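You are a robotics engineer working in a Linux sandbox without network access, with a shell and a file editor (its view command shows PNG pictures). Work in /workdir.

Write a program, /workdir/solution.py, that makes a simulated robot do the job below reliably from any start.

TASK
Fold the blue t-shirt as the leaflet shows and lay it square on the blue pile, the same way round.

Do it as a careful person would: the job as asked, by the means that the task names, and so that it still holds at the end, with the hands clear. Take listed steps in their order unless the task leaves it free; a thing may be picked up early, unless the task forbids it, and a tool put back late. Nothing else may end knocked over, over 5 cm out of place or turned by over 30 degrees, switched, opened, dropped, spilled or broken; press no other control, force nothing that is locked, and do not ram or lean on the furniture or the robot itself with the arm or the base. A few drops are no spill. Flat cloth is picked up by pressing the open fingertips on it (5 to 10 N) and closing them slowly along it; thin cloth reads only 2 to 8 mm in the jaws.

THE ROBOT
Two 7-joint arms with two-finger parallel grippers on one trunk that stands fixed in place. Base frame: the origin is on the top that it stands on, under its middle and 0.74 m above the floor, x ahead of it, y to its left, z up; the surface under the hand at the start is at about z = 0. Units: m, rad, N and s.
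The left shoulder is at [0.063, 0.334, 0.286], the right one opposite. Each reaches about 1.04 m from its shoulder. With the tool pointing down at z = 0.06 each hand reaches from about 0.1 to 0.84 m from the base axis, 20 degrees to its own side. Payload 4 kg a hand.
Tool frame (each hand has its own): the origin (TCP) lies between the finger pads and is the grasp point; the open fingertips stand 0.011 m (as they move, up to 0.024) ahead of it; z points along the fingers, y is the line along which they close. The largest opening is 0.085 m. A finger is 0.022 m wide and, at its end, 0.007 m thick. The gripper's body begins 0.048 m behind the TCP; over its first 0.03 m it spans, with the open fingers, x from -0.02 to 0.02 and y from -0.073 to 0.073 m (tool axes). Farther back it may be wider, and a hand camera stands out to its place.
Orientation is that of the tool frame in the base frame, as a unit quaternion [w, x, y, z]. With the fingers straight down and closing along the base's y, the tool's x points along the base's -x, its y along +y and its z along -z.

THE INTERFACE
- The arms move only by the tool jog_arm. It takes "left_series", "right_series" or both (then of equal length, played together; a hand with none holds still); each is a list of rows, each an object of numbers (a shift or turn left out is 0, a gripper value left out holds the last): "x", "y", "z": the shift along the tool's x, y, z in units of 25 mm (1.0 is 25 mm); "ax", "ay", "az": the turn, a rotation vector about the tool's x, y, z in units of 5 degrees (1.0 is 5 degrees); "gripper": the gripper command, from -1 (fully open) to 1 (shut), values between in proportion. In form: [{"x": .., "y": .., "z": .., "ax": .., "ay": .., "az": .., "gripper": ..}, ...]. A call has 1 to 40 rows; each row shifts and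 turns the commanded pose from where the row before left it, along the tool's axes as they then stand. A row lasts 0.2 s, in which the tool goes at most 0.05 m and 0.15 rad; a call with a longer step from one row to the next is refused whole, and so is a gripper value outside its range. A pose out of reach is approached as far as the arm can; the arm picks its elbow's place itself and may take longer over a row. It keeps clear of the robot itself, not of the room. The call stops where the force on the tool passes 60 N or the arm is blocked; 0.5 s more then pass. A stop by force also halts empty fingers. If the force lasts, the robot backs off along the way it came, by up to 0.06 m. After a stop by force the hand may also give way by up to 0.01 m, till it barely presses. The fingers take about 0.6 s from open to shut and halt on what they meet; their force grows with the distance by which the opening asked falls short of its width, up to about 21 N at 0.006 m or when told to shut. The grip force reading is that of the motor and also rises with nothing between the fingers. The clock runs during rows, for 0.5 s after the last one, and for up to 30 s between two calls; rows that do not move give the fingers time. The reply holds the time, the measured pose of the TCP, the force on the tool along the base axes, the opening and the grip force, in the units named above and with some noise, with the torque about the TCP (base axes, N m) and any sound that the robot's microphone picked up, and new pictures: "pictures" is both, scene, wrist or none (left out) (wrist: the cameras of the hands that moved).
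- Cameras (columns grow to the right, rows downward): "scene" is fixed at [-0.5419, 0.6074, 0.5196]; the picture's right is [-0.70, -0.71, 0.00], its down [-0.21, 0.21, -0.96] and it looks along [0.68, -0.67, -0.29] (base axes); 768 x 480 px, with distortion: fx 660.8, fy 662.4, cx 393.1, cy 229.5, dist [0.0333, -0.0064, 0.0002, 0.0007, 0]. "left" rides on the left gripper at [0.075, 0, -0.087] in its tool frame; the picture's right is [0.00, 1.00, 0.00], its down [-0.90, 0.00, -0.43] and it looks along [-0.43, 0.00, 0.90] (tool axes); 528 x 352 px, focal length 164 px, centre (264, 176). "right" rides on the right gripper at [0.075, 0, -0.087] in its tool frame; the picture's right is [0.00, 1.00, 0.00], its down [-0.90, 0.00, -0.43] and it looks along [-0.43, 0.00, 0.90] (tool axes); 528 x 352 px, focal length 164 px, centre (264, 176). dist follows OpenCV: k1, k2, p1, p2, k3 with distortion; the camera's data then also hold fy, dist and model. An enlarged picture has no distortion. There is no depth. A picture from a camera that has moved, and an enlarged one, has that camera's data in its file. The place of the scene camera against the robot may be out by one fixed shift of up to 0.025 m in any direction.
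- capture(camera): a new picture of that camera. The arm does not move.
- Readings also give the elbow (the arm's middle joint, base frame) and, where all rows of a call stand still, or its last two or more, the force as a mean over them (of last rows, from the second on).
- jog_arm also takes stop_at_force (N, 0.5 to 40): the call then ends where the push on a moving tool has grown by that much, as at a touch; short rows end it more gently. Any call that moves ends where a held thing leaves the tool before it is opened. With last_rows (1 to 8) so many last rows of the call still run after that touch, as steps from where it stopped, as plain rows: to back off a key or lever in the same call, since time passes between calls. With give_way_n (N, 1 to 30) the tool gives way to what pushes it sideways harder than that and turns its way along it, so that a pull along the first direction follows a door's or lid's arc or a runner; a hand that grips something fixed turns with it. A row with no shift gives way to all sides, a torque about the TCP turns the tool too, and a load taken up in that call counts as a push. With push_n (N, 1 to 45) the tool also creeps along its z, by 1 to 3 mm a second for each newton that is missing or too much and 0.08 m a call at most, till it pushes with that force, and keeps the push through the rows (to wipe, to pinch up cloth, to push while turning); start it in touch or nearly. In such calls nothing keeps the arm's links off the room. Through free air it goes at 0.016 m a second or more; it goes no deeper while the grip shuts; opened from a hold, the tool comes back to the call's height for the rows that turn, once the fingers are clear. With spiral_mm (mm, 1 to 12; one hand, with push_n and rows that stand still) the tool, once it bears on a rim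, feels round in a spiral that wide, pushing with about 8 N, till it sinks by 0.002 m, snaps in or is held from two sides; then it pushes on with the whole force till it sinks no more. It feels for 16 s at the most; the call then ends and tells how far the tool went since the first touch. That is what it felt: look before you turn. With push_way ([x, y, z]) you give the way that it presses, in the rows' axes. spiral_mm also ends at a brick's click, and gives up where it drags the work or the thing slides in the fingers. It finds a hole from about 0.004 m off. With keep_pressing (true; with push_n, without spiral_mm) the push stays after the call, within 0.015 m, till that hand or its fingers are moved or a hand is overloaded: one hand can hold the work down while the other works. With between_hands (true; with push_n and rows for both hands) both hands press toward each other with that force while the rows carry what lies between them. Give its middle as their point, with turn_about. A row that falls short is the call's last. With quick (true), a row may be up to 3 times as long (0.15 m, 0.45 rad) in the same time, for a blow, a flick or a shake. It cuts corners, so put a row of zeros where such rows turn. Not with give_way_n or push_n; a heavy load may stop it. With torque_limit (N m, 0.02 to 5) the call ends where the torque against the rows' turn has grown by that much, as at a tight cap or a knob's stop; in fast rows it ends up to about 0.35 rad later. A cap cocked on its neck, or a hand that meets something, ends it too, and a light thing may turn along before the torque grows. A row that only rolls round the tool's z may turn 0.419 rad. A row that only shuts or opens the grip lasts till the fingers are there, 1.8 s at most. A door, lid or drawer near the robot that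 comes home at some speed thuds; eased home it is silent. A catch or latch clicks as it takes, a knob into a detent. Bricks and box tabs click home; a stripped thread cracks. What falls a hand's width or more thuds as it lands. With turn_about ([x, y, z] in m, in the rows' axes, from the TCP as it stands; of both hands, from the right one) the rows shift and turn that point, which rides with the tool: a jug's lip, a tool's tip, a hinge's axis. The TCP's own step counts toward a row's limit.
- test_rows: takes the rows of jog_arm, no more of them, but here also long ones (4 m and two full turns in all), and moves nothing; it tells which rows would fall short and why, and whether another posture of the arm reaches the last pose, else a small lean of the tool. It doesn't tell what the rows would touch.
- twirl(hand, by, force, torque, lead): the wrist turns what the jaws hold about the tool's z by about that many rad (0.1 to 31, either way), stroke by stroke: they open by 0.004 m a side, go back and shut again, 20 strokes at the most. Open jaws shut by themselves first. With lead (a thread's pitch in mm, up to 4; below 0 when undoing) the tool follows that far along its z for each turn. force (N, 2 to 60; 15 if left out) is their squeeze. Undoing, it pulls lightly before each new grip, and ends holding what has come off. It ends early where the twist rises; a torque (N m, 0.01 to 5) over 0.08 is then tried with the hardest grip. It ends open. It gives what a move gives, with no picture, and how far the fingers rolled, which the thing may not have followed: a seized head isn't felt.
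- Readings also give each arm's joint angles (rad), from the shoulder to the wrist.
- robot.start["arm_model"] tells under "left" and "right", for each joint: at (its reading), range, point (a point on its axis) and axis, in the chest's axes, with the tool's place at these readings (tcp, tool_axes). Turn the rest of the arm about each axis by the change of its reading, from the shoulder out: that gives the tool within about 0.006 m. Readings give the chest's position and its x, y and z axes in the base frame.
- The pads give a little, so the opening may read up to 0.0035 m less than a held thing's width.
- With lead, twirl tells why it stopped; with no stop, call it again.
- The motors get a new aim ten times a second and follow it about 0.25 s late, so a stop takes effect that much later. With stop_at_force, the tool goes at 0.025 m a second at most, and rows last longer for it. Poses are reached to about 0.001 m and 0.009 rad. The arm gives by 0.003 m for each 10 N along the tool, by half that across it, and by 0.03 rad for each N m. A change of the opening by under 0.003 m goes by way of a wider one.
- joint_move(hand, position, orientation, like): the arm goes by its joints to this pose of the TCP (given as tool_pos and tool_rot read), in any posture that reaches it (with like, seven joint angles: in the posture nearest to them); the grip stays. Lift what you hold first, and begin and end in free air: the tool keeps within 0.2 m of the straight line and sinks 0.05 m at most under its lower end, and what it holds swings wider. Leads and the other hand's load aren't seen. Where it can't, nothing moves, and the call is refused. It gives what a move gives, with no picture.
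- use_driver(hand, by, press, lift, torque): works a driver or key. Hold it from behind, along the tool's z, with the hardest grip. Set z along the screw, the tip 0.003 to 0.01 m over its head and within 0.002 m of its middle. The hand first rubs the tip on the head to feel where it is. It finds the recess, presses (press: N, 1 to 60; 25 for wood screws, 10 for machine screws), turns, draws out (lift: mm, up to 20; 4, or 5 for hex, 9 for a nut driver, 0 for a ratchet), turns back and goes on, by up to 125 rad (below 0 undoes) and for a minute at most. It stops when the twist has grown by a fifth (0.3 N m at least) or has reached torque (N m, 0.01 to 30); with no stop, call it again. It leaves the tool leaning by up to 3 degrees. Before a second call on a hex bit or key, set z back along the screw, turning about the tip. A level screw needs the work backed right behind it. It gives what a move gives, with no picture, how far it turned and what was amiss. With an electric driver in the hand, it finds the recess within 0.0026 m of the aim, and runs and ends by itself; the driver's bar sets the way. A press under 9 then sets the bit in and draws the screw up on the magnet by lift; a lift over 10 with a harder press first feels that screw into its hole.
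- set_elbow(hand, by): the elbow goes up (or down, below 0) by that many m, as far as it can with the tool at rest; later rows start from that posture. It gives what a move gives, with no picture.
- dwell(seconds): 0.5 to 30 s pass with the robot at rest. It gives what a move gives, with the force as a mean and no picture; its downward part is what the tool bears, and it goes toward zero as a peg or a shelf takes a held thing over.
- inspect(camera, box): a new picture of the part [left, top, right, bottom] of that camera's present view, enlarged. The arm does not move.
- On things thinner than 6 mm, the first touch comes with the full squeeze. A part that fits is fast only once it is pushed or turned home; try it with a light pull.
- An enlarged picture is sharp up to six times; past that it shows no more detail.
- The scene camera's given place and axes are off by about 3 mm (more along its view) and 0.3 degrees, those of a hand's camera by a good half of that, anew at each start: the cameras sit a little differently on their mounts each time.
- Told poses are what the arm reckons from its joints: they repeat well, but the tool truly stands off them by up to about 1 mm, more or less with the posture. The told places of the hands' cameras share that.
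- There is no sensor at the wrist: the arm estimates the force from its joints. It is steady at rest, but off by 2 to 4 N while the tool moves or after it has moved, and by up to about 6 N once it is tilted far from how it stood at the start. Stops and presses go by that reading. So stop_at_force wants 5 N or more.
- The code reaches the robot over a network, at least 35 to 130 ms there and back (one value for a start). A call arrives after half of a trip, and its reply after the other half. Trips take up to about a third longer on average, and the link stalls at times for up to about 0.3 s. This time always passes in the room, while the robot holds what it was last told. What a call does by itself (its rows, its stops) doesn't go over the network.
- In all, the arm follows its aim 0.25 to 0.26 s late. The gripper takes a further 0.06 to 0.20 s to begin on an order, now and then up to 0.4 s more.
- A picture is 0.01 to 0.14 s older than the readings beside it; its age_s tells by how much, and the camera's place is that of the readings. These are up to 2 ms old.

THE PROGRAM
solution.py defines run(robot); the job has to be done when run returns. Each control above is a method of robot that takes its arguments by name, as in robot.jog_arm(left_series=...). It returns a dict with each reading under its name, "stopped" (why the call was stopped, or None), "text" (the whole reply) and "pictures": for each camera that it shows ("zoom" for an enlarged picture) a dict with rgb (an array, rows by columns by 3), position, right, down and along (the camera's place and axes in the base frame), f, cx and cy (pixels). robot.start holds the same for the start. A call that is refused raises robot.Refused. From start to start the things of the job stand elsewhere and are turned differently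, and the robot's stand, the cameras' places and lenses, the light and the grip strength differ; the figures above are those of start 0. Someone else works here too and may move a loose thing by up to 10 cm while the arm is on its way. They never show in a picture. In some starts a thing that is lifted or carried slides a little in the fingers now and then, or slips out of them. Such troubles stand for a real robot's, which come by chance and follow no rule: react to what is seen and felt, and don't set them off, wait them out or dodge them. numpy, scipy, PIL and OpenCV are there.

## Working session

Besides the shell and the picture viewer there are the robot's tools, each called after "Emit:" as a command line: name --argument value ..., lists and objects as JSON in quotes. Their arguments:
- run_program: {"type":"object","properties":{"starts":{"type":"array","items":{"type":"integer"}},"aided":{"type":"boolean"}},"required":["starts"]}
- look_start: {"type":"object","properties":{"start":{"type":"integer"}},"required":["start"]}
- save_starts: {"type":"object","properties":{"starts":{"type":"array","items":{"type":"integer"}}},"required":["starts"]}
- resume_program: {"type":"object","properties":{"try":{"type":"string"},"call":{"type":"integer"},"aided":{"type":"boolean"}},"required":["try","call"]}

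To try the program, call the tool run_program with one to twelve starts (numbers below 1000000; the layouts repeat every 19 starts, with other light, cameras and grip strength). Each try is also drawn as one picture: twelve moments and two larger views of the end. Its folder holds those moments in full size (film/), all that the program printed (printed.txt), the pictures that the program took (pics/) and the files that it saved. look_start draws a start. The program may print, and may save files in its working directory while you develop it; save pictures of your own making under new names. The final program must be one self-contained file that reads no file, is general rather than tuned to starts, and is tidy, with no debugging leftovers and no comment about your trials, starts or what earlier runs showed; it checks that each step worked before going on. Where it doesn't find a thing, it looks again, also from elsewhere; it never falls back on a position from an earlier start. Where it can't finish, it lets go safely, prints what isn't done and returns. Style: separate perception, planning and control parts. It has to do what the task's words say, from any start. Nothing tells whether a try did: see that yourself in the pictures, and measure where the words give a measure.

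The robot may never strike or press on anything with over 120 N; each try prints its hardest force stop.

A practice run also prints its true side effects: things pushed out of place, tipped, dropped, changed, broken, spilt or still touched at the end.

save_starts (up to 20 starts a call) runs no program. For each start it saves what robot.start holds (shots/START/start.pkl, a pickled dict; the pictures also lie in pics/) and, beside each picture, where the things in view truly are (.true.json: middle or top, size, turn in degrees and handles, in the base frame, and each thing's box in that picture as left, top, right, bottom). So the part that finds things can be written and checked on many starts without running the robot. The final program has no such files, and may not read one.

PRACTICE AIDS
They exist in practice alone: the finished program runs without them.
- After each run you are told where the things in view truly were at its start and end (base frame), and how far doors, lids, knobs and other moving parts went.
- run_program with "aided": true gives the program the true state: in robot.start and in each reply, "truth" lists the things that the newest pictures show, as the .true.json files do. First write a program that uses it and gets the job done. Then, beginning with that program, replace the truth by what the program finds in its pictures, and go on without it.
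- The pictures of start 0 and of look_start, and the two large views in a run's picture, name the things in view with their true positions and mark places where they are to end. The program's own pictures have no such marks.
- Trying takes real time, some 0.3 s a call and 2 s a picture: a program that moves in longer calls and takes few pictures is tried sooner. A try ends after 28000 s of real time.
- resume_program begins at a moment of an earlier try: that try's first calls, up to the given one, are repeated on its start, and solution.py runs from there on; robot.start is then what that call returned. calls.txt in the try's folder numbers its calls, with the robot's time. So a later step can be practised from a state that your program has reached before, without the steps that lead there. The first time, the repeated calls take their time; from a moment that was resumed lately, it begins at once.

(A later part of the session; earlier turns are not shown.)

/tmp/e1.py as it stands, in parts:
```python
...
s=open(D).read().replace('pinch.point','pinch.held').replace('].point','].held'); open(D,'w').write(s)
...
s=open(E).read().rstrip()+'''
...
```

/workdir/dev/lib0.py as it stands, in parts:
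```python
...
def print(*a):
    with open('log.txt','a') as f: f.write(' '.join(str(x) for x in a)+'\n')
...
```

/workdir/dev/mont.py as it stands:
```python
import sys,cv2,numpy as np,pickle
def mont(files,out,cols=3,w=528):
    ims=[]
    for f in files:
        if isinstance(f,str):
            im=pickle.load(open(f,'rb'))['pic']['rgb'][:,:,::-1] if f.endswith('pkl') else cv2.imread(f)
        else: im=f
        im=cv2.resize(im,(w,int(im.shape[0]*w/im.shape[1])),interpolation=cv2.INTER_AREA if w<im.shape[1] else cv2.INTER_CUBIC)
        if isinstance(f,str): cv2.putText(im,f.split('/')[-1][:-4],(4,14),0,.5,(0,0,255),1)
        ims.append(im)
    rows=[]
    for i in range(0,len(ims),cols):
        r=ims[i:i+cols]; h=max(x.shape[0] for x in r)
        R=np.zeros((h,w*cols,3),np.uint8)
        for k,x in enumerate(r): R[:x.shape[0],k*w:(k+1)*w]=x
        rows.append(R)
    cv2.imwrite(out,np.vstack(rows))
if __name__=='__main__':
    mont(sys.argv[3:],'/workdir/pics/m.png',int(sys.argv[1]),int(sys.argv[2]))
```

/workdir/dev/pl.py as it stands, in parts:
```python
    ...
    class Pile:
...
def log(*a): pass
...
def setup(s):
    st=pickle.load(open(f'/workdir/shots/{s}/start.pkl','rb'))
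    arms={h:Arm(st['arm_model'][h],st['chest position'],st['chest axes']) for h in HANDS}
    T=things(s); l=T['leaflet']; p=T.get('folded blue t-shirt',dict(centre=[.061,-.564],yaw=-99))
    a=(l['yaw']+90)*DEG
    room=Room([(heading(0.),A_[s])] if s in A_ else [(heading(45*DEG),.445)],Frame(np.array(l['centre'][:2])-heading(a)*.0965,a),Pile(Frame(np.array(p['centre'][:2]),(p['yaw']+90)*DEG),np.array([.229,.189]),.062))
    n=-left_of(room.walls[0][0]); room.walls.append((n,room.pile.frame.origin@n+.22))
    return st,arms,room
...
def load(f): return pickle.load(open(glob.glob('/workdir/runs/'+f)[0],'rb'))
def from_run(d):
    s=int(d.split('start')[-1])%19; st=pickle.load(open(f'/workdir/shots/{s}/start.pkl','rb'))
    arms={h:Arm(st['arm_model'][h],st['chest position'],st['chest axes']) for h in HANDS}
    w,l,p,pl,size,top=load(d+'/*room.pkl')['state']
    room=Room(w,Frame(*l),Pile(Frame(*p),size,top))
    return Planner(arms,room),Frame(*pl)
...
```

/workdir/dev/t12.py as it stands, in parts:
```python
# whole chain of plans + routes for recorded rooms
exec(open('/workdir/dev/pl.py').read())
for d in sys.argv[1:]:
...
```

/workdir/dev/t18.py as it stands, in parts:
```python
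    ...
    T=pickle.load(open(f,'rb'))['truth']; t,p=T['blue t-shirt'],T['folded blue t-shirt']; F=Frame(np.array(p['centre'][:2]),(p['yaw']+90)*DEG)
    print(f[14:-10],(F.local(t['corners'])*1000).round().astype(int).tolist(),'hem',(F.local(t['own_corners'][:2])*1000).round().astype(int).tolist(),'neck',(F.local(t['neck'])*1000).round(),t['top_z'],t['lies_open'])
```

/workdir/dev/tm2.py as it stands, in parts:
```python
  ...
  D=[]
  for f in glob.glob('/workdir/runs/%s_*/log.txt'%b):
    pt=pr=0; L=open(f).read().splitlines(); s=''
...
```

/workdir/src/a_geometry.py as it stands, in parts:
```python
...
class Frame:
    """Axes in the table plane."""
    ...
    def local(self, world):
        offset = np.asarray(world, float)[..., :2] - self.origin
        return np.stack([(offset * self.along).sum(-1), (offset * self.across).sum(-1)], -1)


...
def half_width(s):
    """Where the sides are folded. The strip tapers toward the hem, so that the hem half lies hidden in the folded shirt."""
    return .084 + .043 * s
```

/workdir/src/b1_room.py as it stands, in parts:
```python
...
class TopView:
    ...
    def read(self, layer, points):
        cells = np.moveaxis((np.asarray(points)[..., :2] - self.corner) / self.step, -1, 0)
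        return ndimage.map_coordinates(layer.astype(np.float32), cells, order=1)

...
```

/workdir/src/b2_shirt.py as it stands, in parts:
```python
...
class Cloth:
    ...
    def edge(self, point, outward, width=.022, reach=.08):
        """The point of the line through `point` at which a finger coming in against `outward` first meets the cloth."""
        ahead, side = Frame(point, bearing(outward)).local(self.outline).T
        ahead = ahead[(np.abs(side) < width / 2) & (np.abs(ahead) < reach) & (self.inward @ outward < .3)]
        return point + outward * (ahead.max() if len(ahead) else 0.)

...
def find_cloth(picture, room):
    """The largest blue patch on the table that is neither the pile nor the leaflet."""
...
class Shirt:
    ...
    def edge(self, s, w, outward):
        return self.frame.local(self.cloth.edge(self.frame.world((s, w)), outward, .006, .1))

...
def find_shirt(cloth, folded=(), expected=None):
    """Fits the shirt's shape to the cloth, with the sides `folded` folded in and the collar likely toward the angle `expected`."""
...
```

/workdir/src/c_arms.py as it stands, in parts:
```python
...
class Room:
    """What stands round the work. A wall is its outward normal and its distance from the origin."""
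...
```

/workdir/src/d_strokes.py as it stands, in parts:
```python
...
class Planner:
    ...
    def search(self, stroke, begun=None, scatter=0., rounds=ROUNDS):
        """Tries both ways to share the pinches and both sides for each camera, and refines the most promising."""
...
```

View /workdir/pics/m.png

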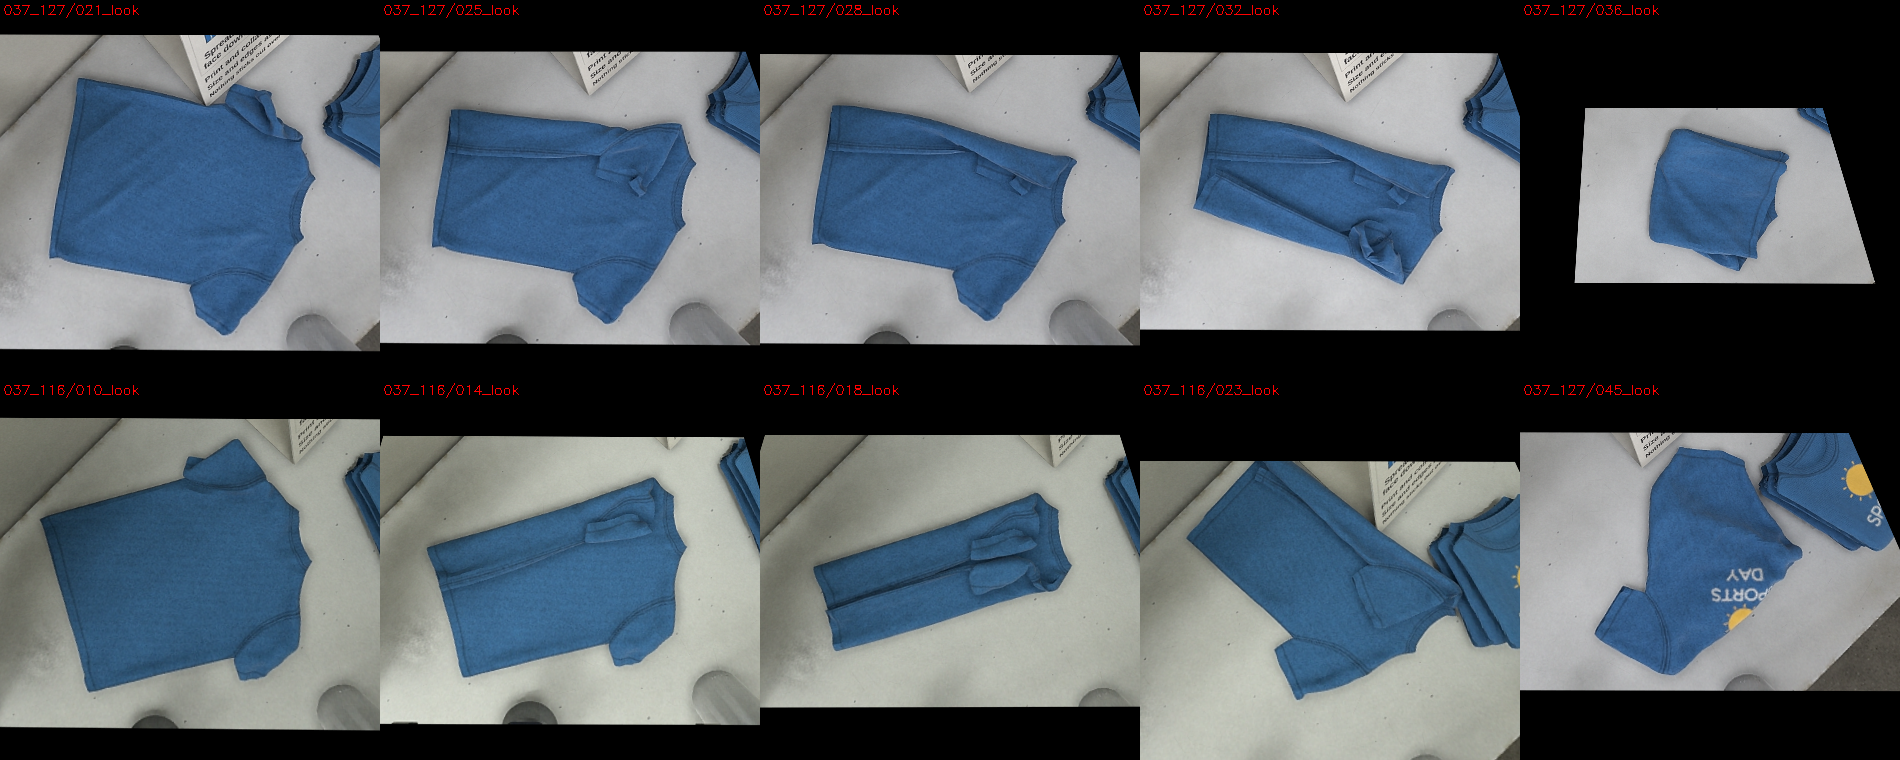

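```bash
cd /workdir && cat src/b2_shirt.py
```

```text
# ======================================================================================================================
# Perception: the shirt
# ======================================================================================================================

OUTLINE_STEP = .003
# How much shorter the folded shirt is for having been pinched at its crease.
CREASE_TUCK = .012


class Cloth:
    """The shirt's outline in a top view."""

    def __init__(self, view, ring):
        self.view = view
        self.outline = resampled(ndimage.gaussian_filter1d(ring, 1.5, axis=0, mode='wrap'), OUTLINE_STEP)
        self.inward = left_of(unit(np.roll(self.outline, -3, 0) - np.roll(self.outline, 3, 0)))
        self.mask = view.inside(ring)
        self.middle = view.points[self.mask].mean(0)
        self.area = area(self.outline)
        self.sun_showing, self.print = view.find_print(self.mask)
        self.tree = cKDTree(self.outline)

    def edge(self, point, outward, width=.022, reach=.08):
        """The point of the line through `point` at which a finger coming in against `outward` first meets the cloth."""
        ahead, side = Frame(point, bearing(outward)).local(self.outline).T
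        ahead = ahead[(np.abs(side) < width / 2) & (np.abs(ahead) < reach) & (self.inward @ outward < .3)]
        return point + outward * (ahead.max() if len(ahead) else 0.)

    def outermost(self, angle):
        return self.outline[np.argmax(self.outline @ heading(angle))]

    def wrinkles(self, frame):
        """The share of the cloth along a frame's middle line that ridges and their shadows take up."""
        shade = np.log(self.view.light + .02)
        ridges = np.abs(ndimage.gaussian_filter(shade, 2) - ndimage.gaussian_filter(shade, 6)) > .05
        inner = ndimage.binary_erosion(self.mask, iterations=14) & (np.abs(frame.local(self.view.points)[..., 1]) < .11)
        return ridges[inner].sum() / max(inner.sum(), 1)

    def way_in(self, point):
        return unit(self.view.points[self.mask & (length(self.view.points - point) < .035)].mean(0) - point)

    def tips(self):
        """The outline's outermost points, each with the way from it into the cloth."""
        tips = []
        for tip in map(self.outermost, np.arange(0, 360, 10) * DEG):
            if all(length(tip - other) > .02 for other, _ in tips):
                inward, around = self.way_in(tip), self.outline[length(self.outline - tip) < .02]
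                tips.append((around[np.argmin(around @ inward)], inward))
        return tips

    def hold_near(self, point, inward):
        """The point of the outline next to `point`, and a way from it into the cloth that leans toward `inward`."""
        nearest = self.outline[self.tree.query(point)[1]]
        inward = unit(self.way_in(nearest) + .7 * inward)
        return self.edge(nearest, -inward, reach=.02), inward


def shadow_of(view, corners):
    """The cells of a top view that a convex body with these corners hides."""
    eye = view.picture['position']
    flat = eye[:2] + (corners[:, :2] - eye[:2]) * ((eye[2] - view.height) / np.maximum(eye[2] - corners[:, 2], .02))[:, None]
    return view.inside(cv2.convexHull(flat.astype(np.float32))[:, 0])


def find_cloth(picture, room):
    """The largest blue patch on the table that is neither the pile nor the leaflet."""
    view = TopView(picture, picture['position'][:2] - (.145, 0), .5)
    square = np.array(list(itertools.product((-.5, .5), repeat=2)))
    pile = room.pile.frame.world(square * (room.pile.size + .02))
    view.cloth &= ~shadow_of(view, np.vstack([raised(pile, 0.), raised(pile, room.pile.top)]))
    up, side = (square * (.14, LEAFLET_SIZE[1]) + (.19, 0)).T
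    figures = raised(room.leaflet.world(np.stack([up * math.sin(LEAFLET_LEAN), side], -1)), up * math.cos(LEAFLET_LEAN))
    view.cloth &= ~shadow_of(view, figures)
    rings = view.garments()
    return Cloth(view, max(rings, key=area)) if rings else None


def shirt_outline(folded):
    """Points and inward normals of the shirt's outline without the sleeves, with the sides `folded` folded in."""
    s, w = resampled(SHIRT, .002).T
    for side in folded:
        w = side * np.minimum(side * w, half_width(s))
    ring = resampled(np.stack([s, w], -1), .01)
    inward = left_of(unit(np.roll(ring, -1, 0) - np.roll(ring, 1, 0)))
    body = (np.abs(ring[:, 1]) < .115) | (ring[:, 0] < .21)
    return ring[body], inward[body]


def fit_shirt(cloth, model, guesses, favoured):
    """The frame that lays a model outline on the cloth's outline, and how far each of its points stays off.

    If the first guess is `favoured`, another has to fit clearly better to be taken.
    """
    points, normals = model
    tree = cKDTree(np.hstack([cloth.outline, .02 * cloth.inward]))
    fits = []
    for frame in guesses:
        for tolerance in np.geomspace(.04, .008, 14):
            placed, facing = frame.world(points), frame.world(normals) - frame.origin
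            misses, nearest = tree.query(np.hstack([placed, .02 * facing]))
            weights = 1 / (1 + (misses / tolerance) ** 2)
            slopes = np.column_stack([facing, (left_of(placed - frame.origin) * facing).sum(1)]) * weights[:, None]
            change = np.linalg.lstsq(slopes, ((cloth.outline[nearest] - placed) * facing).sum(1) * weights, rcond=None)[0]
            frame = Frame(frame.origin + change[:2], frame.angle + change[2])
        misfit = np.minimum(misses, .025).mean() - .004 * (favoured and not fits)
        fits.append((misfit, frame, cloth.tree.query(frame.world(points))[0]))
    return min(fits, key=lambda fit: fit[0])[1:]


@dataclass
class Shirt:
    """A shirt that lies more or less open. Its frame is at the middle of the hem and points to the middle of the collar."""
    cloth: Cloth
    frame: Frame
    length: float
    collar_width: float
    misses: np.ndarray

    @property
    def face_up(self):
        return self.cloth.sun_showing > .1

    @property
    def hem_corners(self):
        return [self.cloth.outermost(self.frame.angle + math.pi - side * 38 * DEG) for side in (-1, 1)]

    @property
    def shoulders(self):
        return [self.cloth.hold_near(self.frame.world((self.length - .04, w)), -self.frame.along) for w in (-.13, .13)]

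    @property
    def hem_shows(self):
        """Whether the shirt is open enough to tell its hem."""
        return (self.cloth.area > .085 and np.median(self.misses) < (.025 if self.cloth.print else .012)
                and np.diff(self.frame.local(self.hem_corners)[:, 1])[0] > .16)

    def edge(self, s, w, outward):
        return self.frame.local(self.cloth.edge(self.frame.world((s, w)), outward, .006, .1))

    def width(self, s, half=HEM_WIDTH / 2):
        return self.edge(s, half, self.frame.across)[1] - self.edge(s, -half, -self.frame.across)[1]

    def unevenness(self):
        """How far the spread shirt's body and its top are from flat, each scaled so that a flat one stays under 1."""
        hem = max(abs(self.edge(0, w, -self.frame.along)[0]) for w in (-.12, 0, .12))
        shoulder = min(self.edge(.4, w, self.frame.along)[0] for w in (-.085, .085))
        body = ((SHIRT_LENGTH - self.length) / .012, (HEM_WIDTH - min(map(self.width, (.03, .11, .19)))) / .025, hem / .014,
                self.cloth.wrinkles(self.frame) / .02)
        top = abs(self.collar_width - COLLAR_WIDTH) / .022, (self.length - shoulder - .02) / .014
        self.faults = np.array([body[0], top[0], body[1], body[2], top[1], body[3]])  #D
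        return max(body), max(top)


def find_shirt(cloth, folded=(), expected=None):
    """Fits the shirt's shape to the cloth, with the sides `folded` folded in and the collar likely toward the angle `expected`."""
    angles = [] if expected is None else [expected]
    angles += [] if folded else list(np.arange(0, 360, 20) * DEG)
    guesses = [Frame(cloth.middle - SHIRT_LENGTH / 2 * heading(angle), angle) for angle in angles]
    if cloth.print:
        guesses = [Frame(cloth.print.world((NECK_TO_SUN - SHIRT_LENGTH, 0)), cloth.print.angle)]
    frame, misses = fit_shirt(cloth, shirt_outline(folded), guesses, expected is not None)
    peaks = np.array([cloth.outermost(frame.angle + side * 19 * DEG) for side in (1, -1)])
    neck = peaks.mean(0) - frame.origin
    if abs(neck @ frame.across) < .03:
        frame.angle = bearing(neck)
    hem = np.mean([cloth.edge(frame.world((0, w)), -frame.along, .006, .03) for w in (-.07, .07)], 0)
    frame.origin = hem
    return Shirt(cloth, frame, frame.local(peaks.mean(0))[0], length(peaks[0] - peaks[1]), misses)


def find_on_pile(picture, pile, packet):
    """The frame of the folded shirt on the pile, and how far it juts out past the pile. None if its print does not show."""
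    view = TopView(picture, pile.frame.origin, .25, pile.top + .015)
    ring = max(view.garments(), key=area, default=None)
    showing, printed = (0., None) if ring is None else view.find_print(view.inside(ring))
    if not printed or showing < .75:
        return None
    local = pile.frame.local(ring)
    beyond = np.array([local.max(0), -local.min(0)]) - pile.size / 2
    ahead = pile.frame.local(printed.origin)[0] + NECK_TO_SUN - (packet.size[0] - CREASE_TUCK) / 2
    aside = np.maximum(beyond[:, 1] - (packet.size[1] - pile.size[1]) / 2, 0) @ (1, -1)
    log('ONPILE', np.array([ahead, aside]), round(wrap(printed.angle - pile.frame.angle) / DEG), 'beyond', beyond, 'sun', showing)  #D
    return Frame(pile.frame.world((ahead, aside)), printed.angle), beyond.max()


def edge_shift(picture, cloth, edge, inward):
    """How far further in the cloth's edge lies, seen from close by; None if the cloth no longer lies as it did."""
    view = TopView(picture, edge, .06, step=.001)
    was, now = cloth.view.read(cloth.mask, view.points)[view.known] > .5, (view.cloth | view.yellow)[view.known]
    depth, side = np.moveaxis(Frame(edge, bearing(inward)).local(view.points), -1, 0)
    met = depth[ndimage.binary_opening(view.cloth, iterations=2) & (np.abs(side) < .011) & (np.abs(depth) < .03)]
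    log('hover agree', (was & now).sum() / (1 + was.sum()), (~was & ~now).sum() / (1 + (~was).sum()), met.min() if len(met) else None)  #D
    if (was & now).sum() < .45 * was.sum() or (~was & ~now).sum() < .35 * (~was).sum():
        return None
    return float(np.clip(met.min(), -.012, .012)) if len(met) else 0.
```

```bash
cd /workdir && cat dev/pl.py | head -40; cat > dev/t19.py <<'E'
exec(open('/workdir/dev/pl.py').read())
import re
for r in sorted(glob.glob('runs/%s_*'%sys.argv[1])):
    L=open(r+'/log.txt').read().splitlines()
    st=pickle.load(open(glob.glob(r+'/*room.pkl')[0],'rb'))['state']
    room=Room(); room.walls=st[0]; room.leaflet=Frame(*st[1]); room.pile=Pile(Frame(*st[2]),st[4],st[5]); place=Frame(*st[3])
    last=None; sh=[]; g=None
    for l in L:
        m=re.search(r'KEEP (\d+) look',l)
        if m: last=int(m[1])
        if 'PLAN' in l: sh=[]
        if 'hover agree' in l: sh.append(l.split()[-1])
        if 'GRIP' in l: g=l.split('GRIP')[1]
        if ' SIDE ' in l:
            w=float(l.split(',')[-1].strip(' ]')); folded=(1,) if w>0 else (1,-1)
            d=pickle.load(open('%s/%03d_look.pkl'%(r,last),'rb')); c=find_cloth(d['pic'],room); s=find_shirt(c,folded,place.angle)
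            S=np.linspace(.03,.37,5)
            print(r[-3:],last,*[[int(round(1000*(sd*s.edge(x,sd*half_width(x),sd*s.frame.across)[1]-half_width(x)))) for x in S] for sd in folded],'shift',sh,g,'hem',(s.frame.local(np.array(d['truth']['blue t-shirt']['own_corners'])[:2,:2])*1000).round()[:,1])
E
python dev/t19.py 037
```

```text
import sys,pickle,time
sys.path.insert(0,'/workdir/dev')
import glob
exec(''.join(open(f).read() for f in sorted(glob.glob('/workdir/src/[a-y]*_*.py'))))
from lay import things
from mont import mont
np.set_printoptions(precision=3,suppress=True,linewidth=160)
if 'Pile' not in globals():
    @dataclass
    class Pile:
        frame:Frame
        size:np.ndarray
        top:float
def log(*a): pass
def keep(*a,**k): pass
A_={0:.62,3:.6,7:.62,10:.65,11:.6}
def setup(s):
    st=pickle.load(open(f'/workdir/shots/{s}/start.pkl','rb'))
    arms={h:Arm(st['arm_model'][h],st['chest position'],st['chest axes']) for h in HANDS}
    T=things(s); l=T['leaflet']; p=T.get('folded blue t-shirt',dict(centre=[.061,-.564],yaw=-99))
    a=(l['yaw']+90)*DEG
    room=Room([(heading(0.),A_[s])] if s in A_ else [(heading(45*DEG),.445)],Frame(np.array(l['centre'][:2])-heading(a)*.0965,a),Pile(Frame(np.array(p['centre'][:2]),(p['yaw']+90)*DEG),np.array([.229,.189]),.062))
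    n=-left_of(room.walls[0][0]); room.walls.append((n,room.pile.frame.origin@n+.22))
    return st,arms,room
def desc(pl):
    out=[]
    for h in HANDS:
        P=pl.poses[h]; tl=lambda R:round(math.degrees(math.acos(-R[2,2])))
        out.append('%s@%s yaw%4d tilt %s'%(h[0],pl.pinches[h].point,bearing(P[0][1][:,0])/DEG,[tl(P[i][1]) for i in(1,len(P)//2,-2)]))
    return 'cost %6.1f strain %.2f '%(pl.cost,pl.strain)+' '.join(out)+' '+str(pl.settings)
def side(F,sg,ws=.2):
    inw=-sg*F.across
    return Fold([edge_pinch(F.world((.025,sg*.15)),inw),edge_pinch(F.world((.31,sg*ws)),inw)],Frame(F.world((0,sg*.092)),bearing(inw)),25*DEG,.012,.004)
def hem(F):
    return Fold([edge_pinch(F.world((0,sg*.07)),F.along) for sg in(-1,1)],Frame(F.world((.205,0)),F.angle),35*DEG,.025,.004)
def over(F,pile):
    ps=[edge_pinch(F.world((.415,sg*.07)),-F.along) for sg in(-1,1)]
    end=Frame(pile.frame.world((.08,0)),pile.frame.angle)
    return Lay(ps,.145,.2,[Lay.start(ps,end,1)],[.008,.008,.04],None,.062,30*DEG,.02)
def why(P,pl):
115 22 [0, -3, -6, -8, -10] shift ['-0.003', '-0.027']  [0.002, 0.002] hem [-151.   22.]
115 26 [2, -4, -9, -11, -9] [4, 2, -2, -8, -6] shift ['0.003', '0.003']  [0.002, 0.003] hem [-25.  23.]
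116 14 [-3, -8, -12, -16, -16] shift ['-0.003', '-0.0']  [0.002, 0.004] hem [-146.   17.]
116 18 [-18, -19, -20, -20, -16] [-1, -4, -10, -18, -21] shift ['0.003', '0.009']  [0.002, 0.004] hem [-7. -4.]
116 35 [-3, -1, -4, -10, -9] shift ['-0.002', '0.0']  [0.002, 0.002] hem [-151.   28.]
116 39 [-9, -7, -9, -12, -9] [-2, -2, -5, -10, -11] shift ['0.003', '0.001']  [0.002, 0.003] hem [-15.  20.]
117 22 [-3, -1, 0, -6, -9] shift ['0.001', '0.003']  [0.002, 0.004] hem [-150.   15.]
117 26 [-3, -1, 0, -5, -5] [-1, 1, 5, 4, 8] shift ['0.004', '-0.003']  [0.002, 0.001] hem [-12.  16.]
119 14 [-3, -3, -6, -12, -11] shift ['-0.001', '0.003']  [0.002, 0.004] hem [-159.   24.]
119 18 [-2, -4, -8, -12, -10] [-2, -2, -2, -6, -3] shift ['0.002', '0.007']  [0.002, 0.003] hem [-13.  23.]
120 14 [-3, -5, -6, -7, -8] shift ['-0.003', '0.004']  [0.002, 0.004] hem [-143.   30.]
120 18 [-4, -7, -10, -11, -12] [-2, -1, -3, -9, -13] shift ['-0.001', '0.004']  [0.002, 0.004] hem [-8. 28.]
121 18 [-8, -8, -11, -16, -22] shift ['0.001', '0.003']  [0.002, 0.004] hem [-156.    9.]
121 22 [-3, -9, -17, -21, -23] [-4, 1, 0, -3, -2] shift ['-0.003', '-0.002']  [0.002, 0.002] hem [-18.  15.]
123 14 [2, 2, -1, -2, 1] shift ['-0.001', '-0.002']  [0.002, 0.002] hem [-148.   35.]
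123 18 [0, 1, -3, -3, 1] [1, -2, -4, -8, -6] shift ['-0.003', '0.005']  [0.002, 0.004] hem [-27.  34.]
124 30 [-4, -2, -3, -6, -8] shift ['0.002', '0.002']  [0.003, 0.003] hem [-152.   18.]
124 34 [-7, -5, -6, -7, -7] [-10, -5, -4, -8, -6] shift ['-0.0', '0.002']  [0.002, 0.002] hem [-13.  15.]
127 25 [3, 1, 3, 0, 15] shift ['-0.001', 'None']  [0.002, 0.002] hem [-155.   26.]
127 28 [1, 10, 10, 5, 5] shift ['0.0']  [0.004] hem [-164.   14.]
127 32 [2, 9, 7, 0, -1] [2, 3, 2, -3, 12] shift ['0.001', '0.002']  [0.002, 0.002] hem [-15.  16.]
128 18 [-3, -4, -7, -9, -12] shift ['-0.002', '0.002']  [0.002, 0.002] hem [-148.   30.]
128 22 [-1, -5, -9, -11, -12] [-3, -2, -4, -4, -2] shift ['0.0', '0.007']  [0.003, 0.004] hem [-9. 32.]
129 14 [-4, -1, -1, -6, -6] shift ['-0.007', '-0.006']  [0.002, 0.004] hem [-145.   24.]
129 18 [0, 2, 1, -5, -6] [-3, -5, -13, -18, -19] shift ['0.004', '0.009']  [0.004, 0.004] hem [-13.  27.]
131 14 [0, -1, -3, -6, -6] shift ['-0.002', '-0.001']  [0.002, 0.003] hem [-155.   52.]
131 18 [0, 0, -3, -6, -6] [0, 1, -1, -9, -8] shift ['-0.002', '0.001']  [0.002, 0.002] hem [-13.  50.]
```

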